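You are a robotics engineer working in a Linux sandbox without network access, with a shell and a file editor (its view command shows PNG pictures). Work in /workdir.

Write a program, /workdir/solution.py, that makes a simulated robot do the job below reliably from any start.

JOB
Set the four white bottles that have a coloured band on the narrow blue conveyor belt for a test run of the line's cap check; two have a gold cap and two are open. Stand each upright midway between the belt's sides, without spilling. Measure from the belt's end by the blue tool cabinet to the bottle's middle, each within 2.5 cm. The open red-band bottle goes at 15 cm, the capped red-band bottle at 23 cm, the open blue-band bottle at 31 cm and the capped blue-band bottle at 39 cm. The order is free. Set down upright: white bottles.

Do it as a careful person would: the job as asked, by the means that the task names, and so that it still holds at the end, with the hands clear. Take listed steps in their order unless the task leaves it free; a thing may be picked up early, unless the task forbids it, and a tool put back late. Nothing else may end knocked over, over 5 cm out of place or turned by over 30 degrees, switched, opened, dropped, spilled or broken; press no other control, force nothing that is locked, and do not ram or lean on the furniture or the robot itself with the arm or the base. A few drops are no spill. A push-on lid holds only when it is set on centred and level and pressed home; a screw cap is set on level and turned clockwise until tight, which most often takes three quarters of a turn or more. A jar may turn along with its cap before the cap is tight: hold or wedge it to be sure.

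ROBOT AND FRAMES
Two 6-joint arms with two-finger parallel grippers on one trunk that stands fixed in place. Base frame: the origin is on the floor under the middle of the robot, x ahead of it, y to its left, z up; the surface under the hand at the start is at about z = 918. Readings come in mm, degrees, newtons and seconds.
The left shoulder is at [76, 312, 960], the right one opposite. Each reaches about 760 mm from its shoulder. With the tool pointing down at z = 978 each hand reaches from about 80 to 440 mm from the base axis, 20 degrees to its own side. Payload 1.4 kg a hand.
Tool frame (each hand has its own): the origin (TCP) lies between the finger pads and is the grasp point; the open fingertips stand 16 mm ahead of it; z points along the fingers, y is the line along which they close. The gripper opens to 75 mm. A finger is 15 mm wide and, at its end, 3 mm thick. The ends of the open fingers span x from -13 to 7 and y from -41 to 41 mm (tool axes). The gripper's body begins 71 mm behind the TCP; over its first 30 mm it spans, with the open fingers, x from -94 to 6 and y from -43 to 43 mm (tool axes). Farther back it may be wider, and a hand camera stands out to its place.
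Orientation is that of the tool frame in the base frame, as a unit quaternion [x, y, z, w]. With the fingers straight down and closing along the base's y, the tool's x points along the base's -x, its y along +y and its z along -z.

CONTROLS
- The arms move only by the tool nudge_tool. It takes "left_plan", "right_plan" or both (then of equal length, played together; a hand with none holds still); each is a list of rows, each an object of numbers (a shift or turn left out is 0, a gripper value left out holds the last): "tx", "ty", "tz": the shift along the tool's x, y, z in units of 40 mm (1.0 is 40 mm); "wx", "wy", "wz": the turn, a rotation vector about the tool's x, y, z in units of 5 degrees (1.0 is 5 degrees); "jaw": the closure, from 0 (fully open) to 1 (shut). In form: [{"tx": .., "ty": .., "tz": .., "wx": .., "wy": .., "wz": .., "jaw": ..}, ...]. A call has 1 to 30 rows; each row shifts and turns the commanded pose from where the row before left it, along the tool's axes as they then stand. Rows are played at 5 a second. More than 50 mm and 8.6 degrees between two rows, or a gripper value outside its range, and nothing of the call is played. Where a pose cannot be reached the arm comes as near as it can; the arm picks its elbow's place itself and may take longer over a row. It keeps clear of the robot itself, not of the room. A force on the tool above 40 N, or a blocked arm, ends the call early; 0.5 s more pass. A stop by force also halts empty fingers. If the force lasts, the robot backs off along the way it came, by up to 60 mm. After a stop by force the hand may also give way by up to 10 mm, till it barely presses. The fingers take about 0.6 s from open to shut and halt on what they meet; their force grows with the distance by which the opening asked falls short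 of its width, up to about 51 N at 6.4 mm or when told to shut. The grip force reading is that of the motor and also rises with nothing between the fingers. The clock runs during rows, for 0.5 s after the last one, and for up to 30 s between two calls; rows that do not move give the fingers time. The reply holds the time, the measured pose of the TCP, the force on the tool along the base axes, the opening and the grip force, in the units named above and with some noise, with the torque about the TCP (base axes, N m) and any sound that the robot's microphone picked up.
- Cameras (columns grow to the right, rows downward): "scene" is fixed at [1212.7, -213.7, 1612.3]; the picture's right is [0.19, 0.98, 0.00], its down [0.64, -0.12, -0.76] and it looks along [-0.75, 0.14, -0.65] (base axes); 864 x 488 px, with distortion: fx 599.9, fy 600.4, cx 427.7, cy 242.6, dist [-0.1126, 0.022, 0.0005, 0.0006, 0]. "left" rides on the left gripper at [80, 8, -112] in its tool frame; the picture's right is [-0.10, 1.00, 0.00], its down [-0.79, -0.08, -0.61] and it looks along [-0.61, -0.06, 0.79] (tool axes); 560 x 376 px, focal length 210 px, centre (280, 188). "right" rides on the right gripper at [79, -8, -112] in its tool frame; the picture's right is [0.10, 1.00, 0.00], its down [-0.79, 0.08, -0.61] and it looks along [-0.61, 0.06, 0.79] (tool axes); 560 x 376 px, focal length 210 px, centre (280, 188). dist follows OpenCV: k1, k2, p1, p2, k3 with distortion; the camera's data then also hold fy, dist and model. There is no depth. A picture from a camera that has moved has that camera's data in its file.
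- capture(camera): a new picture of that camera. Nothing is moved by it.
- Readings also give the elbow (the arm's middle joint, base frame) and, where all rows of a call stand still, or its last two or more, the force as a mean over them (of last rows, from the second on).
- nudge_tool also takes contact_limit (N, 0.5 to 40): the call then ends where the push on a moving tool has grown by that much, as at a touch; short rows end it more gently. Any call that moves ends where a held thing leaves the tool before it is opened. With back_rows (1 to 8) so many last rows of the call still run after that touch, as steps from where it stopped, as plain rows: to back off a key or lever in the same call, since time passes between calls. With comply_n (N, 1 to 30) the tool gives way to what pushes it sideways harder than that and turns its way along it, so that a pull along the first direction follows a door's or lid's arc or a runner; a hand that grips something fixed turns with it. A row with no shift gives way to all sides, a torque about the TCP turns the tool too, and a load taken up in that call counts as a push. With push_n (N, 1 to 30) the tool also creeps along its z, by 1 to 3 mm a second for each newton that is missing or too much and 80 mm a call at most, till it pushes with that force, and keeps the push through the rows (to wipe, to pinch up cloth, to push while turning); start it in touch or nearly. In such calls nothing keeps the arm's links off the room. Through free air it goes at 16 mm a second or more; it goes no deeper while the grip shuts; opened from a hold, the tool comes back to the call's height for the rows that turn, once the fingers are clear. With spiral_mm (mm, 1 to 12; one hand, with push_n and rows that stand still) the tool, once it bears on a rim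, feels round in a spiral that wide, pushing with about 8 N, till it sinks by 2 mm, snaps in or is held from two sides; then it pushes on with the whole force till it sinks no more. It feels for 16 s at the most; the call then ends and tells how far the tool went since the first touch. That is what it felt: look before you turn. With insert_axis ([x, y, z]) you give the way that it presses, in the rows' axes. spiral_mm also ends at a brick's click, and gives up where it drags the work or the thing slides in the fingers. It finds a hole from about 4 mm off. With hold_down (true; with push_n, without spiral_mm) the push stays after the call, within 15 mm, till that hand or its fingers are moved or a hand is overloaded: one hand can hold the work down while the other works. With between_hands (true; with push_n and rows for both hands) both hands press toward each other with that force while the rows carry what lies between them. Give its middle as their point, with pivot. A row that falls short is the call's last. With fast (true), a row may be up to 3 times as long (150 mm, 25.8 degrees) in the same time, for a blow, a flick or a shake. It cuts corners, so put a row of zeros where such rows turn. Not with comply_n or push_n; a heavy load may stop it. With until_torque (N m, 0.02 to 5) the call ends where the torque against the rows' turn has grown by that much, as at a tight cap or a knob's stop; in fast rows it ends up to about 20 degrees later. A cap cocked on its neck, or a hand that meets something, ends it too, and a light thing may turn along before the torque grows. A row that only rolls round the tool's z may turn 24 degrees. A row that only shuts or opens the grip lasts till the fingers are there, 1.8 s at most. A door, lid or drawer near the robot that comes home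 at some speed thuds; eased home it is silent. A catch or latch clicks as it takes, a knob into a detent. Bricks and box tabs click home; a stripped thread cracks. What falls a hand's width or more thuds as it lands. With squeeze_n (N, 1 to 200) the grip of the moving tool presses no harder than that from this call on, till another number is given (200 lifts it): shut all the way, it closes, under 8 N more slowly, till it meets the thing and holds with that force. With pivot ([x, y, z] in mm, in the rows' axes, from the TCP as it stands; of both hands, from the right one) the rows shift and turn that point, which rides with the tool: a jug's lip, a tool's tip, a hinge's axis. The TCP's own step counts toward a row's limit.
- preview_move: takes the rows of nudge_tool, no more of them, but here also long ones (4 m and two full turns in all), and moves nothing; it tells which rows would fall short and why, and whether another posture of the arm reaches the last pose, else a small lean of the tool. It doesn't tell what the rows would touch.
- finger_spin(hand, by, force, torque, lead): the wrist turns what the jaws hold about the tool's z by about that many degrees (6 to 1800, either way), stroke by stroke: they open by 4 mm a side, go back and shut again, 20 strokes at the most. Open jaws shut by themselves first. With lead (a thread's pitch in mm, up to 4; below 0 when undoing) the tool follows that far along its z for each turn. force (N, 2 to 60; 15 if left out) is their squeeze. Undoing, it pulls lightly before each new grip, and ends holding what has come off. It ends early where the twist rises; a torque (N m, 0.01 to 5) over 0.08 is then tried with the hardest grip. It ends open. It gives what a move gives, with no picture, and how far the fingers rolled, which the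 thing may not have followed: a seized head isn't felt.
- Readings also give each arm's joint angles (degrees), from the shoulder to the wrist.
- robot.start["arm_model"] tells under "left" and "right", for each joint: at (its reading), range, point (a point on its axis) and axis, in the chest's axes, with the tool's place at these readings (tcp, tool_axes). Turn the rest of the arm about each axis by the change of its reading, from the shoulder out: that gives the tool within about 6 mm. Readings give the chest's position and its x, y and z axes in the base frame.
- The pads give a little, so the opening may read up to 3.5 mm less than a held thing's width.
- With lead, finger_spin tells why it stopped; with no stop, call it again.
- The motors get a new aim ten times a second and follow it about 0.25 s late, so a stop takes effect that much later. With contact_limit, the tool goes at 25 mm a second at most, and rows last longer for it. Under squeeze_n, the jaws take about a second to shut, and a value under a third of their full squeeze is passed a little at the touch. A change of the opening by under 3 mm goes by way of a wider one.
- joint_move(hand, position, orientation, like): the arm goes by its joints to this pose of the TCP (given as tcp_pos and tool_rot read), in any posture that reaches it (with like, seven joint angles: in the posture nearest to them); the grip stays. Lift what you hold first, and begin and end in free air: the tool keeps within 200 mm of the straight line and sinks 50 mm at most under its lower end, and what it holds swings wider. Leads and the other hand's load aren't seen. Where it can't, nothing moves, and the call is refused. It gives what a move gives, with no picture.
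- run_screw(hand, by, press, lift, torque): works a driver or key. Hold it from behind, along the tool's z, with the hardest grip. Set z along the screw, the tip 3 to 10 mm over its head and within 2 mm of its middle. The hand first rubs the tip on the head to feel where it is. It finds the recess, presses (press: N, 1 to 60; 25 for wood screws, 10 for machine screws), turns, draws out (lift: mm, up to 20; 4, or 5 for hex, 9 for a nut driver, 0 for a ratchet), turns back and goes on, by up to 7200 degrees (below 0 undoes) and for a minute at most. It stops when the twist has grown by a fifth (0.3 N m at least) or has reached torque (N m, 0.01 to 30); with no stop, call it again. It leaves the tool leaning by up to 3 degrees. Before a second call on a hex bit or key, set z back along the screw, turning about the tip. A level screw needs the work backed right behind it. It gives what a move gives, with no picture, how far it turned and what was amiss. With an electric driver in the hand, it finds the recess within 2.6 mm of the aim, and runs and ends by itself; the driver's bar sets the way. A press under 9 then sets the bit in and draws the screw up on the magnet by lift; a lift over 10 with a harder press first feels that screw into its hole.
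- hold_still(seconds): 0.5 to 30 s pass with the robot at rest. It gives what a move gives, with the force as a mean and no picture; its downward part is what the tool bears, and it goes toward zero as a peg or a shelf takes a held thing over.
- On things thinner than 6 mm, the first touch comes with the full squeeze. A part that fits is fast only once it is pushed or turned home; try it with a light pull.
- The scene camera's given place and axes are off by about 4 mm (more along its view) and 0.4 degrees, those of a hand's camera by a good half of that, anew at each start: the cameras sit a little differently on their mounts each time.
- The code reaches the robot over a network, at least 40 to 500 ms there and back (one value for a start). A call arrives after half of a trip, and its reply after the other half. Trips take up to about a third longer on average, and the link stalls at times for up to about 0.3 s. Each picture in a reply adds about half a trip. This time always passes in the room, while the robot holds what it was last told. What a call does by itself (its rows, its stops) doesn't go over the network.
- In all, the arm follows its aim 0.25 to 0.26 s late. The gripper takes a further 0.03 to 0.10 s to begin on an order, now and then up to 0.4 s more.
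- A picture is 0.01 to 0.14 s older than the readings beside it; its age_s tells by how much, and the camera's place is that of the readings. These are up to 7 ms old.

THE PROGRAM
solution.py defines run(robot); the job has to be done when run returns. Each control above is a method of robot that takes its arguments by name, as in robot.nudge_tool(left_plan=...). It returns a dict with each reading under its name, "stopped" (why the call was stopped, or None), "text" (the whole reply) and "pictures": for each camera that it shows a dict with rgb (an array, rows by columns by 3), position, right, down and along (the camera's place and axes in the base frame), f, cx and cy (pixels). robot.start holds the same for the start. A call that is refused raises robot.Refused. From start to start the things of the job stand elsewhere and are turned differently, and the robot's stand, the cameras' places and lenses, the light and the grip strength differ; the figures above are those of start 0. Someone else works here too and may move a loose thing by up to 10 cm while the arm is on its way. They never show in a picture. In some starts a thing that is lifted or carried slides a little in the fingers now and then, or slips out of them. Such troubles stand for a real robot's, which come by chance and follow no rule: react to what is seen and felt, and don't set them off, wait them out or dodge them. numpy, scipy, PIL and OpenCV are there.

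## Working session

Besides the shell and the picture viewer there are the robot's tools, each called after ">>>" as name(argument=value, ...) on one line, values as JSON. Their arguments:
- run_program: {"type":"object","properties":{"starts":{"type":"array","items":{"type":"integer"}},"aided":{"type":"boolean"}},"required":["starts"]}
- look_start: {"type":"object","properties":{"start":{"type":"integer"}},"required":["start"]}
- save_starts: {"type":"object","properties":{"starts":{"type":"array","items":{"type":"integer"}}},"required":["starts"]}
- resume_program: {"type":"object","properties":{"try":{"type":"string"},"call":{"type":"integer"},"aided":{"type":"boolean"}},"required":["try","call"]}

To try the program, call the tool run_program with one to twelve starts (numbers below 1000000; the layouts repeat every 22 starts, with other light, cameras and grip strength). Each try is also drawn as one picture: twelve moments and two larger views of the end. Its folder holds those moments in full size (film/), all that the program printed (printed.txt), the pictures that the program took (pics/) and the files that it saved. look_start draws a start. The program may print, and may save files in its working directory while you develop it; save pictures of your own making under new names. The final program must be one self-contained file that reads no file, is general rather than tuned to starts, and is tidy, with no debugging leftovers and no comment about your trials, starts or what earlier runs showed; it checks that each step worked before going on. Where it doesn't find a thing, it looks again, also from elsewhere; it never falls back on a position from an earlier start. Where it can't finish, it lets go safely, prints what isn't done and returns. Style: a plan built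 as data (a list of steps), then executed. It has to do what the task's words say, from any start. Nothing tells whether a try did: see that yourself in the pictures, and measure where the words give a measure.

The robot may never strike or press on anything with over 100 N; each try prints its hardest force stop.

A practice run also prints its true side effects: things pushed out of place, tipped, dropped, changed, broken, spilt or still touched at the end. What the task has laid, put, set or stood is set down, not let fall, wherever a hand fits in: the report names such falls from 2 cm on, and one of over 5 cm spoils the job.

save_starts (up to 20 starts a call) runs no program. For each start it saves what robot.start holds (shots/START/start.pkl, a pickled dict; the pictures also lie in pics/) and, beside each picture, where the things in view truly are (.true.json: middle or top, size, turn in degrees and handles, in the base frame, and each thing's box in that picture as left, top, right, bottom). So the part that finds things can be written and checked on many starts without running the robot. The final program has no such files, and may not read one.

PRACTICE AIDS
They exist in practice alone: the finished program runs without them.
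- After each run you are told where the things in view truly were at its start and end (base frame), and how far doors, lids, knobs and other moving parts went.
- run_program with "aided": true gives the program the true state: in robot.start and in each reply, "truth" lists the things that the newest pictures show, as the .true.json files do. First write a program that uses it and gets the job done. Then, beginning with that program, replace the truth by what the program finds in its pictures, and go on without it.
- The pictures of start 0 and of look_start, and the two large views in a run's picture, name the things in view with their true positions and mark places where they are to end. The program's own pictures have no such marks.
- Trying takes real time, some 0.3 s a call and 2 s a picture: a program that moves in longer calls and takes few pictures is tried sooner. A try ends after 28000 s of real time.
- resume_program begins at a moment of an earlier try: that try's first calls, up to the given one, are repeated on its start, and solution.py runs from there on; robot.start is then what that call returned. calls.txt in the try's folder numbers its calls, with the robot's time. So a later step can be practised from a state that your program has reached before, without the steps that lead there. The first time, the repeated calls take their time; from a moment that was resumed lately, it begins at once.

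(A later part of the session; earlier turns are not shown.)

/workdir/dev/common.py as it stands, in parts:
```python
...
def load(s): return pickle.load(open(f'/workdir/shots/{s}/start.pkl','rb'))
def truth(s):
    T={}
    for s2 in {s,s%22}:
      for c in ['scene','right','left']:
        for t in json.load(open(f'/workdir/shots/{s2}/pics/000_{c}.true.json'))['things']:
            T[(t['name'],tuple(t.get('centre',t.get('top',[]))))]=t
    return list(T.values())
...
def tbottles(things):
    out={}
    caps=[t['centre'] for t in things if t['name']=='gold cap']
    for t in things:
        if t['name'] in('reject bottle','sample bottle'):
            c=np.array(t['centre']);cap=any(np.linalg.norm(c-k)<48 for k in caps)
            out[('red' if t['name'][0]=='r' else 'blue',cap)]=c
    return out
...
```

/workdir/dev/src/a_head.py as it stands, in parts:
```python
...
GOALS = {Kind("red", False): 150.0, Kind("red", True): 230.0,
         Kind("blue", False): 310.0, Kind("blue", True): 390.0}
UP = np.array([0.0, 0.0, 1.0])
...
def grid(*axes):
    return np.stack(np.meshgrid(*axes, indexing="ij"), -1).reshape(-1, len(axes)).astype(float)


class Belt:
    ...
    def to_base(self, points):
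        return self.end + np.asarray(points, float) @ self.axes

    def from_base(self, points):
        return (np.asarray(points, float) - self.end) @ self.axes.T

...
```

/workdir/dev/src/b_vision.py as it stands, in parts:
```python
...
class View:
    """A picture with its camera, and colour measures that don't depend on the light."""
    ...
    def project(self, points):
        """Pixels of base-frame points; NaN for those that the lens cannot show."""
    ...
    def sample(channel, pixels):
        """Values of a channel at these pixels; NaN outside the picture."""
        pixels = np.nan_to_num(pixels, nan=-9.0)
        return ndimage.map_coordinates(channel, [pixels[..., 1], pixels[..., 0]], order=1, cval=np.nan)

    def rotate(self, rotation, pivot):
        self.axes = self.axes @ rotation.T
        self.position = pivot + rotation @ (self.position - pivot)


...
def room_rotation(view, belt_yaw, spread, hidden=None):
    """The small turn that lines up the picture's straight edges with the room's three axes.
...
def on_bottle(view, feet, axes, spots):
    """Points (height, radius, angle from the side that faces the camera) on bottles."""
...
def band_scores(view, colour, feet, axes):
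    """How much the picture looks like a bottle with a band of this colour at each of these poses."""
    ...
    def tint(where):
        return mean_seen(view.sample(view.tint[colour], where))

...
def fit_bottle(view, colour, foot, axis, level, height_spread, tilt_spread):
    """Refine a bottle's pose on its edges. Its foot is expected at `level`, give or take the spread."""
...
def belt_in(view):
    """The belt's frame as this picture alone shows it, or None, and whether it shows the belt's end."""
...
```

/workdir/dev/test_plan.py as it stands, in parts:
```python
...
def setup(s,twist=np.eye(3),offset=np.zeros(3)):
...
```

```bash
cd /workdir; grep -E "^view|^standing_bottles H|^locate" runs/024_start135/trace.txt | cut -c1-250 | head -18; ls runs/024_start135/pics | head -8; python - <<'E'
import cv2,glob
f=sorted(glob.glob('/workdir/runs/024_start135/pics/*scene.png'))
g=sorted(glob.glob('/workdir/runs/024_start135/pics/*right.png'))
a=cv2.imread(f[4]); b=cv2.imread(g[1])
import numpy as np
c=cv2.resize(a[130:330,200:480],None,fx=2,fy=2,interpolation=cv2.INTER_CUBIC)
out=np.zeros((488+400,1120,3),np.uint8); out[:488,:864]=a; out[488:888,:560]=c; out[488:488+376,560:]=b
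cv2.imwrite('/workdir/dev/v.png',out); print(f[4],g[1])
E
```

```text
view #9 twist [1.6 2.2 0.7] offset [0. 0. 0.]
standing_bottles H rc [197.5 302.1 923.1] q0.9 g1.0 d1.3 e[-6.5 -4.9  5.4] | bo [397.9 101.1 923. ] q0.9 g0.0 d1.8 e[-5.1 -8.9  5.3] | bc [263.1 272.6 923.3] q0.9 g1.0 d1.3 e[-5.9 -5.4  5.6]
locate [-3.9 -6.3  4.5] of [-4.6 -7.3  5. ]
view #13 twist [2.1 2.4 0.8] offset [6.3 3.9 4.5]
standing_bottles H rc [199.3 311.  919.2] q0.9 g1.0 d1.1 e[-4.7  4.   1.5] | bo [400.4 113.3 920.2] q1.0 g0.0 d1.1 e[-2.6  3.3  2.5] | bc [265.  282.3 919.7] q0.9 g1.0 d1.0 e[-4.   4.3  2. ]
locate [-1.5  2.5  1.4] of [-2.1  2.7  1.2] [-2.1  4.8  2.2] [-2.   3.4  1.7]
view #17 twist [1.2 2.2 1. ] offset [3.8 5.4 5.9]
standing_bottles H rc [208.9 306.4 918.3] q0.8 g1.0 d0.9 e[ 4.9 -0.6  0.6] | bc [274.3 276.8 918.3] q0.9 g1.0 d1.1 e[ 5.3 -1.2  0.6] | bo [409.2 106.5 918.6] q0.9 g0.0 d1.7 e[ 6.2 -3.5  0.9]
locate [ 4.6 -0.6  0.3] of [ 7.5 -2.   0.3] [5.  1.  0.3] [ 6.7 -2.   0.6]
view #22 twist [1.7 2.5 0.8] offset [4.4 0.8 6.2]
standing_bottles H bo [397.9 110.8 917.5] q1.0 g0.0 d1.0 e[-5.1  0.8 -0.2]
locate [-2.1  1.1 -0.3] of [-4.6  2.4 -0.5]
view #26 twist [1.2 2.3 0.8] offset [3.4 2.9 5.8]
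standing_bottles H bo [406.1 108.2 917.9] q0.9 g0.0 d1.3 e[ 3.1 -1.8  0.2]
locate [ 1.7 -0.1 -0.1] of [ 3.6 -0.2 -0.1]
view #31 twist [ 1.8 -1.9 -1. ] offset [3.5 1.2 5.8]
standing_bottles H ro [164.  245.  911.1] q0.9 g0.0 d0.3 e[-6.   5.  -6.6] | rc [198.5 312.7 910.9] q0.8 g1.0 d0.3 e[-5.5  5.7 -6.8] | bc [264.  283.5 911.1] q0.7 g1.0 d0.5 e[-5.   5.5 -6.6]
locate [-3.   4.4 -6.5] of [-2.9  4.3 -7.1] [-5.2  7.7 -6.9]
000_left.json
000_left.png
000_right.json
000_right.png
000_scene.json
000_scene.png
001_scene.json
001_scene.png
/workdir/runs/024_start135/pics/012_scene.png /workdir/runs/024_start135/pics/011_right.png
```

View /workdir/dev/v.png

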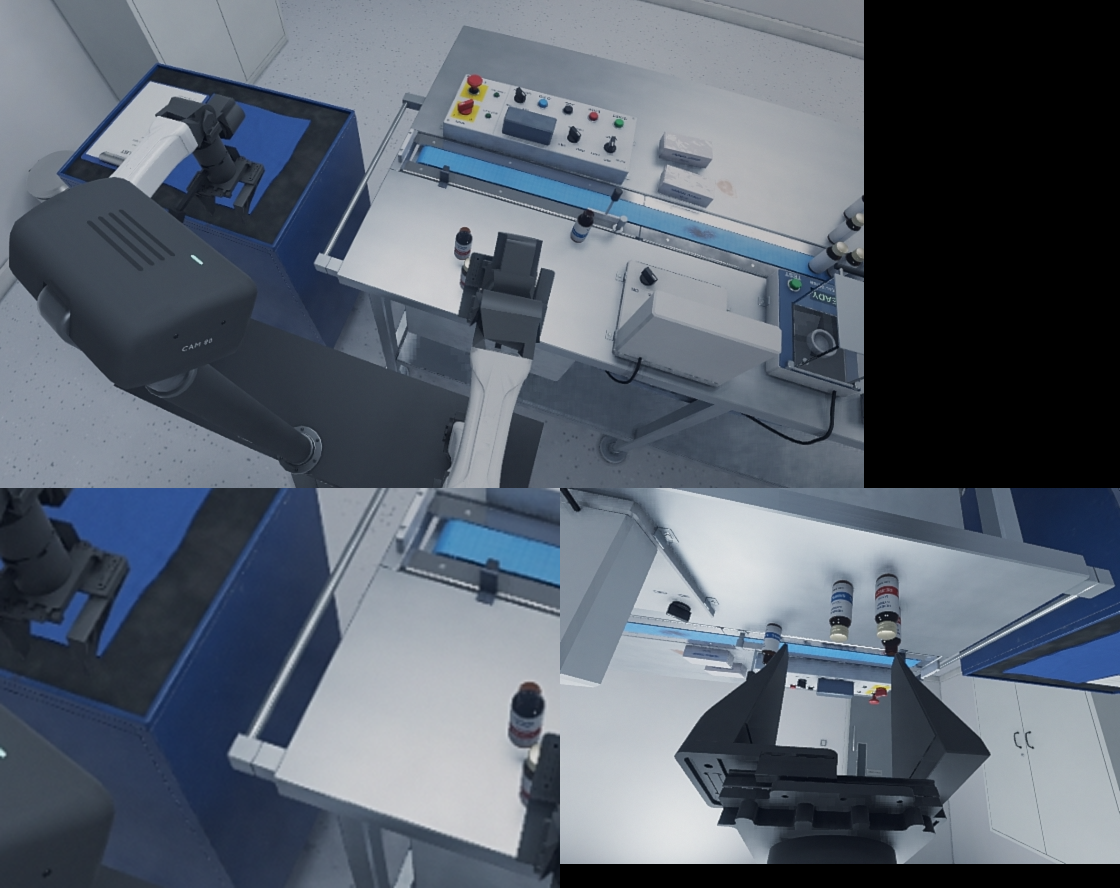

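```bash
cd /workdir; cat dev/eval_scene.py; cat dev/replay.py | head -30; cat runs/024_start135/pics/012_scene.json; cat > dev/t8.py <<'E'
import sys;sys.path.insert(0,'/workdir/dev')
from common import *
exec(''.join(open(f'/workdir/dev/src/{n}.py').read() for n in('a_head','b_vision')))
np.set_printoptions(precision=2)
d=load(135);T=truth(135);tb=tbottles(T)
view=View(d['pictures']['scene'])
belt=belt_in(view)[0]; view.rotate(room_rotation(view,belt.yaw,.5),view.position)
for k,c in tb.items():
    st=np.arange(-15,16,3); feet=np.r_[c[:2],918]+grid(st,st,[0])
    sc=band_scores(view,k[0],feet,np.tile(UP,(len(feet),1))); f=feet[sc.argmax()]
    px=view.project(on_bottle(view,f,UP,grid([27,31,35],[17.5],[-24,0,24])))
    s=fit_bottle(view,k[0],f,UP,918,.1,.01)
    print(k,'score %.2f'%sc.max(),'tint %.2f'%np.mean(view.sample(view.tint[k[0]],px)),'rgb',[int(np.mean(view.sample(view.rgb[...,i].astype(float),px))) for i in range(3)],'q %.2f'%s.quality,s.foot-np.r_[c[:2],918],'gold',s.gold)
E
```

```text
import sys;sys.path.insert(0,'/workdir/dev')
from replay import *
np.set_printoptions(precision=1)
def scene_belt(view):
    l=find_belt_line(view);fit=fit_belt(view,l.shifted(find_belt_end(view,l)[0]),np.arange(0,900,8),yaw_spread=1)
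    a,shown=find_belt_end(view,fit);return fit.shifted(a),shown
def sight(view,b):
    P=b.to_base(grid(np.arange(-80,660,3),np.arange(-30,420,3),[0]));P[:,2]=np.where(np.abs(b.from_base(P)[:,1])<28,920,918)
    return bottles_in(view,P)
if __name__=='__main__':
  if sys.argv[1]=='starts':
    A=[]
    for s in range(40):
        d=load(s);T=truth(s);o,u,v=line(T);tb=Belt(o,bearing(u));view=View(d['pictures']['scene']);b,shown=scene_belt(view);R=room_rotation(view,b.yaw,.5);view.rotate(R,view.position);b,shown=scene_belt(view)
        C=np.array([tb.from_base(c) for c in tbottles(T).values()]);E=[]
        for g in sight(view,b):
            p=b.from_base(g.foot);e=min((p-c for c in C),key=lambda e:np.hypot(*e[:2]));E+=[e[:2]]*int(np.hypot(*e[:2])<30)
        A+=E;print(s,shown,len(E),np.round(turn_of(R)*100),'cam',tb.from_base(view.position)[:2].round(-1),'abs end',tb.from_base(b.end)[:2],'yaw %.2f'%(b.yaw-tb.yaw),'rel',np.mean(E,0),np.abs(E).max(0))
    print(np.mean(A,0),np.std(A,0))
  else:
    for run in sys.argv[1:]:
        s=int(run.split('start')[1]);o,u,v=line(truth(s%22));tb=Belt(o,bearing(u));F=frames(run);b=None;on=[];off=[];miss=0;tot=0
        for n,f in F.items():
            if f['cam']!='scene': continue
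            view=view_of(f);b=b or scene_belt(view)[0]
            C=[tb.from_base(t['centre']) for t in f['truth'] if t['name'] in('reject bottle','sample bottle')]
            G=[g for g in sight(view,b)]
            for c in C:
                if c[2]>968: continue
                e=min([(b.from_base(g.foot)-c)[:2] for g in G]+[np.array([99,99])],key=lambda e:np.hypot(*e))
                if abs(c[1])<20: tot+=1;miss+=e[0]>20
                if np.hypot(*e)<20: (on if abs(c[1])<20 else off).append(e)
        on=np.array(on).reshape(-1,2);print(run,'belt',tot,'missed',miss,on.mean(0),on.std(0),np.abs(on).max(0,initial=0),'table',np.mean(off,0),np.std(off,0),np.abs(off).max(0))
import sys,re,glob,os,time;sys.path.insert(0,'/workdir/dev')
from common import *
exec(''.join(open(f'/workdir/dev/src/{n}.py').read() for n in('a_head','b_vision','c_plan')))
def frames(run):
    """yields n, camera, picture dict, corrected View maker, truth, last reply"""
    run=glob.glob(f'/workdir/runs/{run}*')[0]
    L=pickle.load(open(run+'/log.pkl','rb'))
    pics=[p for p in sorted(glob.glob(run+'/pics/*.png')) if not os.path.basename(p).startswith('000')]
    tw={int(m[1]):(np.array(m[2].split(),float),np.array(m[3].split(),float)) for m in re.finditer(r'view #(\d+) twist \[(.*?)\] offset \[(.*?)\]',open(run+'/trace.txt').read())}
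    out={};i=0;last=None
    for n,name,k,rep in L:
        if name!='capture': last=rep;continue
        p=pics[i];i+=1;cam=k['camera'];assert cam in p
        out[n]=dict(n=n,cam=cam,path=p,truth=rep.get('truth'),last=last,tw=tw.get(n))
    return out
def view_of(f):
    pic=json.load(open(f['path'][:-4]+'.json'));pic['rgb']=cv2.imread(f['path'])[...,::-1].copy();v=View(pic)
    if f['tw']:
        pos=np.array(f['last'][f['cam']+'_tcp_pos']);R=Rotation.from_quat(f['last'][f['cam']+'_tool_rot']).as_matrix()
        v.rotate(R@turn(f['tw'][0])@R.T,pos);v.position-=f['tw'][1]
    return v
def sheet(run,ns,out='/workdir/dev/v.png',cols=2):
    F=frames(run);ims=[]
    for n in ns:
        im=cv2.imread(F[n]['path'])
        im=cv2.resize(im,(560,376)) if F[n]['cam']=='scene' else im[::-1,::-1].copy()
        cv2.putText(im,str(n),(5,370),0,.6,(0,255,255),2);ims.append(im)
    while len(ims)%cols: ims.append(ims[0]*0)
    cv2.imwrite(out,np.vstack([np.hstack(ims[i:i+cols]) for i in range(0,len(ims),cols)]))
if __name__=='__main__': sheet(sys.argv[1],[int(a) for a in sys.argv[2:]],cols=3 if len(sys.argv)>6 else 2)
{"position": [-76.9, -274.0, 1852.5], "right": [0.3365, -0.9417, 0.0], "down": [-0.8113, -0.2899, -0.5077], "along": [0.4781, 0.1708, -0.8615], "f": 491.2, "cx": 427.7, "cy": 242.6, "fy": 491.6, "dist": [-0.1126, 0.022, 0.0005, 0.0006, 0], "model": "radial", "age_s": 0.077}
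```

>>> save_starts(starts=[135,113,157,179,201,223,200,202,203,204,205,206,207,208,209,210,211,212,213,214])

```text
shots/135: start.pkl, pics/000_scene.true.json, pics/000_right.true.json, pics/000_left.true.json
shots/113: start.pkl, pics/000_scene.true.json, pics/000_right.true.json, pics/000_left.true.json
shots/157: start.pkl, pics/000_scene.true.json, pics/000_right.true.json, pics/000_left.true.json
shots/179: start.pkl, pics/000_scene.true.json, pics/000_right.true.json, pics/000_left.true.json
shots/201: start.pkl, pics/000_scene.true.json, pics/000_right.true.json, pics/000_left.true.json
shots/223: start.pkl, pics/000_scene.true.json, pics/000_right.true.json, pics/000_left.true.json
shots/200: start.pkl, pics/000_scene.true.json, pics/000_right.true.json, pics/000_left.true.json
shots/202: start.pkl, pics/000_scene.true.json, pics/000_right.true.json, pics/000_left.true.json
shots/203: start.pkl, pics/000_scene.true.json, pics/000_right.true.json, pics/000_left.true.json
shots/204: start.pkl, pics/000_scene.true.json, pics/000_right.true.json, pics/000_left.true.json
shots/205: start.pkl, pics/000_scene.true.json, pics/000_right.true.json, pics/000_left.true.json
shots/206: start.pkl, pics/000_scene.true.json, pics/000_right.true.json, pics/000_left.true.json
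shots/207: start.pkl, pics/000_scene.true.json, pics/000_right.true.json, pics/000_left.true.json
shots/208: start.pkl, pics/000_scene.true.json, pics/000_right.true.json, pics/000_left.true.json
shots/209: start.pkl, pics/000_scene.true.json, pics/000_right.true.json, pics/000_left.true.json
shots/210: start.pkl, pics/000_scene.true.json, pics/000_right.true.json, pics/000_left.true.json
shots/211: start.pkl, pics/000_scene.true.json, pics/000_right.true.json, pics/000_left.true.json
shots/212: start.pkl, pics/000_scene.true.json, pics/000_right.true.json, pics/000_left.true.json
shots/213: start.pkl, pics/000_scene.true.json, pics/000_right.true.json, pics/000_left.true.json
shots/214: start.pkl, pics/000_scene.true.json, pics/000_right.true.json, pics/000_left.true.json
```

```bash
cd /workdir; cat > dev/t8.py <<'E'
import sys,os;sys.path.insert(0,'/workdir/dev')
from common import *
exec(''.join(open(f'/workdir/dev/src/{n}.py').read() for n in('a_head','b_vision')))
np.set_printoptions(precision=0)
def scene(s):
    view=View(load(s)['pictures']['scene']);belt=belt_in(view)[0]; view.rotate(room_rotation(view,belt.yaw,.5),view.position)
    return view,belt_in(view)[0]
if __name__=='__main__':
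  for s in map(int,sys.argv[1:]):
    tb=tbottles(truth(s));view,belt=scene(s);out=[]
    for k,c in tb.items():
        st=np.arange(-15,16,3); feet=np.r_[c[:2],918]+grid(st,st,[0])
        sc=band_scores(view,k[0],feet,np.tile(UP,(len(feet),1))); f=feet[sc.argmax()]
        px=view.project(on_bottle(view,f,UP,grid([27,31,35],[17.5],[-24,0,24])))
        g=fit_bottle(view,k[0],f,UP,918,.1,.01)
        out.append(f"{k[0][0]+'oc'[k[1]]} sc{sc.max():.2f} t{np.mean(view.sample(view.tint[k[0]],px)):.2f} q{g.quality:.1f} e{np.hypot(*(g.foot-c)[:2]):.0f}")
    print(s,s%22,' | '.join(out))
E
python dev/t8.py 3 25 135 113 157 179 201 223 200 202 203 204 205 206 207 208 209 210 211 212 213 214
```

```text
3 3 bo sc0.26 t0.43 q0.7 e1 | bc sc0.00 t-0.11 q0.2 e26 | rc sc0.20 t0.25 q0.6 e1 | ro sc0.20 t0.29 q0.7 e1
25 3 bo sc0.35 t0.51 q0.9 e2 | bc sc0.36 t0.50 q0.9 e3 | rc sc0.29 t0.33 q0.9 e3 | ro sc0.27 t0.26 q0.9 e2
135 3 bo sc0.26 t0.44 q0.7 e1 | bc sc0.17 t0.34 q0.6 e2 | rc sc0.06 t0.08 q0.6 e2 | ro sc0.09 t0.09 q0.6 e2
113 3 bo sc0.34 t0.45 q1.0 e5 | bc sc0.40 t0.50 q0.9 e4 | rc sc0.12 t0.19 q0.2 e20 | ro sc0.33 t0.42 q0.9 e4
157 3 bo sc0.26 t0.42 q0.7 e8 | bc sc0.26 t0.41 q0.7 e9 | rc sc0.18 t0.19 q0.7 e9 | ro sc0.19 t0.24 q0.7 e9
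179 3 bo sc0.39 t0.52 q1.0 e3 | bc sc0.38 t0.47 q0.9 e5 | rc sc0.23 t0.22 q0.5 e5 | ro sc0.34 t0.38 q0.9 e5
201 3 bo sc0.23 t0.38 q0.6 e1 | bc sc0.17 t0.30 q0.6 e1 | rc sc0.15 t0.20 q0.7 e1 | ro sc0.18 t0.23 q0.7 e1
223 3 bo sc0.39 t0.50 q1.0 e7 | bc sc0.41 t0.52 q0.9 e8 | rc sc0.16 t0.14 q0.7 e8 | ro sc0.28 t0.39 q0.9 e7
200 2 bo sc0.40 t0.53 q1.0 e8 | bc sc0.42 t0.52 q0.9 e8 | rc sc0.32 t0.35 q0.9 e9 | ro sc0.31 t0.28 q0.9 e9
202 4 bo sc0.49 t0.55 q1.0 e7 | bc sc0.46 t0.48 q1.0 e7 | rc sc0.27 t0.38 q0.8 e7 | ro sc0.39 t0.41 q1.0 e7
203 5 bo sc0.35 t0.49 q0.9 e3 | bc sc0.31 t0.47 q0.8 e3 | rc sc0.34 t0.36 q1.0 e3 | ro sc0.32 t0.33 q0.9 e3
204 6 bo sc0.29 t0.44 q0.9 e2 | bc sc0.05 t0.11 q0.3 e2 | rc sc0.22 t0.27 q0.9 e3 | ro sc0.20 t0.25 q0.9 e3
205 7 bo sc0.39 t0.54 q1.0 e4 | bc sc0.38 t0.50 q1.0 e4 | rc sc0.34 t0.32 q1.0 e4 | ro sc0.28 t0.26 q0.9 e5
206 8 bo sc0.30 t0.42 q1.0 e6 | bc sc0.32 t0.45 q1.0 e7 | rc sc0.26 t0.36 q1.0 e7 | ro sc0.27 t0.37 q1.0 e7
207 9 bo sc0.42 t0.51 q0.9 e5 | bc sc0.46 t0.53 q1.0 e4 | rc sc0.29 t0.35 q0.9 e4 | ro sc0.28 t0.35 q0.9 e4
208 10 bo sc0.42 t0.53 q1.0 e3 | bc sc0.45 t0.47 q1.0 e4 | rc sc0.42 t0.44 q0.8 e4 | ro sc0.39 t0.43 q0.9 e2
209 11 bo sc0.44 t0.51 q1.0 e9 | bc sc0.43 t0.52 q1.0 e11 | rc sc0.35 t0.39 q1.0 e10 | ro sc0.33 t0.34 q1.0 e11
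210 12 bo sc0.42 t0.45 q0.9 e7 | bc sc0.37 t0.43 q1.0 e6 | rc sc0.39 t0.39 q1.0 e6 | ro sc0.38 t0.45 q1.0 e5
211 13 bo sc0.26 t0.46 q0.9 e6 | bc sc0.30 t0.46 q0.9 e7 | rc sc0.23 t0.31 q0.9 e6 | ro sc0.15 t0.24 q0.8 e6
212 14 bo sc0.34 t0.44 q0.9 e1 | bc sc0.37 t0.45 q0.9 e2 | rc sc0.36 t0.41 q0.9 e1 | ro sc0.29 t0.38 q0.9 e1
213 15 bo sc0.33 t0.45 q0.9 e6 | bc sc0.28 t0.43 q0.9 e5 | rc sc0.21 t0.23 q0.8 e4 | ro sc0.22 t0.20 q0.7 e6
214 16 bo sc0.43 t0.53 q1.0 e10 | bc sc0.42 t0.48 q1.0 e10 | rc sc0.37 t0.41 q0.9 e10 | ro sc0.36 t0.39 q0.9 e9
```

```bash
cd /workdir; cat > dev/rand.py <<'E'
import sys;sys.path.insert(0,'/workdir/dev')
from test_plan import *
KINDS=list(GOALS)
def table():
    P={k:[] for k in KINDS}
    for s in range(22):
        d,belt,side,sp,feet,st=setup(s)
        for k,f in feet.items(): P[k].append(belt.from_base(f)[:2])
    return {k:np.array(v) for k,v in P.items()}
def random_feet(rng,belt,P,moved=0.0):
    while True:
        Q={k:rng.uniform(P[k].min(0)-5,P[k].max(0)+5) for k in KINDS}
        if rng.random()<moved:
            k=KINDS[rng.integers(4)];a=rng.uniform(0,7);Q[k]=Q[k]+rng.uniform(40,100)*np.array([np.cos(a),np.sin(a)])
            if not(80<Q[k][1]<370 and -40<Q[k][0]<505): continue
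        if min(np.linalg.norm(a-b) for a,b in itertools.combinations(Q.values(),2))>62:
            return {k:belt.to_base([*q,918.]) for k,q in Q.items()}
if __name__=='__main__':
    P=table()
    for k,v in P.items(): print(k,len(v),v.min(0),v.max(0))
    for s in (0,2,3,19,4,8,5,6,13):
        d,belt,side,sp,feet,st=setup(s);print(s,side,belt.from_base(sp.arm.base)[:2],min(np.linalg.norm(a-b) for a,b in itertools.combinations(feet.values(),2)).round())
E
python dev/rand.py; python - <<'E'
import cv2,glob,numpy as np
a=[cv2.imread(f,0) for f in sorted(glob.glob('/workdir/runs/024_start135/pics/*right.png'))[1:6]]
m=(np.max(a,0)<110).astype(np.uint8); m=cv2.morphologyEx(m,cv2.MORPH_CLOSE,np.ones((9,9)))
n,l,st,_=cv2.connectedComponentsWithStats(m); m=(l==1+st[1:,4].argmax()).astype(np.uint8)
cv2.imwrite('/workdir/dev/handmask.png',m*255); print(st[1+st[1:,4].argmax()])
E
```

```text
Kind(colour='red', capped=False) 22 [32. 90.] [208. 258.]
Kind(colour='red', capped=True) 22 [111. 234.] [304. 362.]
Kind(colour='blue', capped=False) 22 [311. 110.] [501. 270.]
Kind(colour='blue', capped=True) 22 [220. 238.] [423. 363.]
0 right [400. 620.] 72.0
2 right [350. 620.] 67.0
3 right [300. 620.] 71.0
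19 right [450. 670.] 84.0
4 left [200. 620.] 81.0
8 left [400. 620.] 74.0
5 right [420. 576.] 86.0
6 right [520. 575.] 64.0
13 left [ 81. 575.] 126.0
[  117   151   314   225 32100]
```

```bash
cd /workdir; md5sum solution.py dev/final_v4.py; wc -l solution.py dev/src/*.py; cat dev/build.sh; cat dev/src/a_head.py
```

```text
1f8ebd98b973f28a7587f50541bbedbd  solution.py
1f8ebd98b973f28a7587f50541bbedbd  dev/final_v4.py
  1319 solution.py
    78 dev/src/a_head.py
   323 dev/src/b_vision.py
   315 dev/src/c_plan.py
   143 dev/src/d_hand.py
   460 dev/src/e_job.py
    73 dev/src/z_debug.py
    25 dev/src/z_fault.py
     6 dev/src/z_fault2.py
  2742 total
#!/bin/bash
cd /workdir/dev/src
cat a_head.py b_vision.py c_plan.py d_hand.py e_job.py > /workdir/solution.py
[ -n "$1" ] && cat z_debug.py >> /workdir/solution.py
[ -n "$2" ] && cat $2 >> /workdir/solution.py
python -c "import ast;ast.parse(open('/workdir/solution.py').read())" && wc -l /workdir/solution.py
"""Stand the four banded bottles on the conveyor belt for a test run of the cap check.

The belt and the bottles are found in the scene picture and in the hand's pictures. A plan, a
list of steps, is made from what was seen and then executed. Every step checks its own result;
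when a check fails, the robot looks again and makes a new plan for what is left.

Lengths are in mm and angles in degrees. The belt's frame has its origin under the axis of the
end roller: u runs along the belt, away from the cabinet, v across it, towards the robot.
"""
import functools
import itertools
from collections import Counter, namedtuple

import cv2
import numpy as np
from scipy import ndimage
from scipy.spatial.transform import Rotation

# ---------------------------------------------------------------- the job and its things

Kind = namedtuple("Kind", "colour capped")
GOALS = {Kind("red", False): 150.0, Kind("red", True): 230.0,
         Kind("blue", False): 310.0, Kind("blue", True): 390.0}

UP = np.array([0.0, 0.0, 1.0])
TABLE_Z, BELT_Z = 918.0, 920.0
BELT_HALF_WIDTH, ROLLER_RADIUS = 28.0, 20.0

BODY_RADIUS, NECK_RADIUS, CAP_RADIUS = 17.5, 11.3, 14.0
LABEL, BAND = (7.0, 67.6), (24.2, 38.2)     # lower and upper edge, above the bottle's foot
SHOULDER_HEIGHT, BOTTLE_HEIGHT = 76.0, 96.0


def name_of(kind):
    return f"{'capped' if kind.capped else 'open'} {kind.colour}-band bottle"


def unit(vectors):
    return vectors / np.maximum(np.linalg.norm(vectors, axis=-1, keepdims=True), 1e-9)


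def level_direction(yaw):
    yaw = np.radians(yaw)
    return np.stack([np.cos(yaw), np.sin(yaw), np.zeros_like(yaw)], -1)


def bearing(vectors):
    return np.degrees(np.arctan2(vectors[..., 1], vectors[..., 0]))


def turn(rotation_vector):
    return Rotation.from_rotvec(rotation_vector, degrees=True).as_matrix()


def turn_of(matrix):
    return Rotation.from_matrix(matrix).as_rotvec(degrees=True)


def grid(*axes):
    return np.stack(np.meshgrid(*axes, indexing="ij"), -1).reshape(-1, len(axes)).astype(float)


class Belt:
    """The belt's frame; heights stay those of the base frame."""

    def __init__(self, end, yaw):
        self.end, self.yaw = np.array([end[0], end[1], 0.0]), yaw
        self.axes = np.array([level_direction(yaw), level_direction(yaw - 90.0), UP])

    def to_base(self, points):
        return self.end + np.asarray(points, float) @ self.axes

    def from_base(self, points):
        return (np.asarray(points, float) - self.end) @ self.axes.T

    def shifted(self, along=0.0, across=0.0):
        return Belt(self.to_base([along, across, 0.0]), self.yaw)
```

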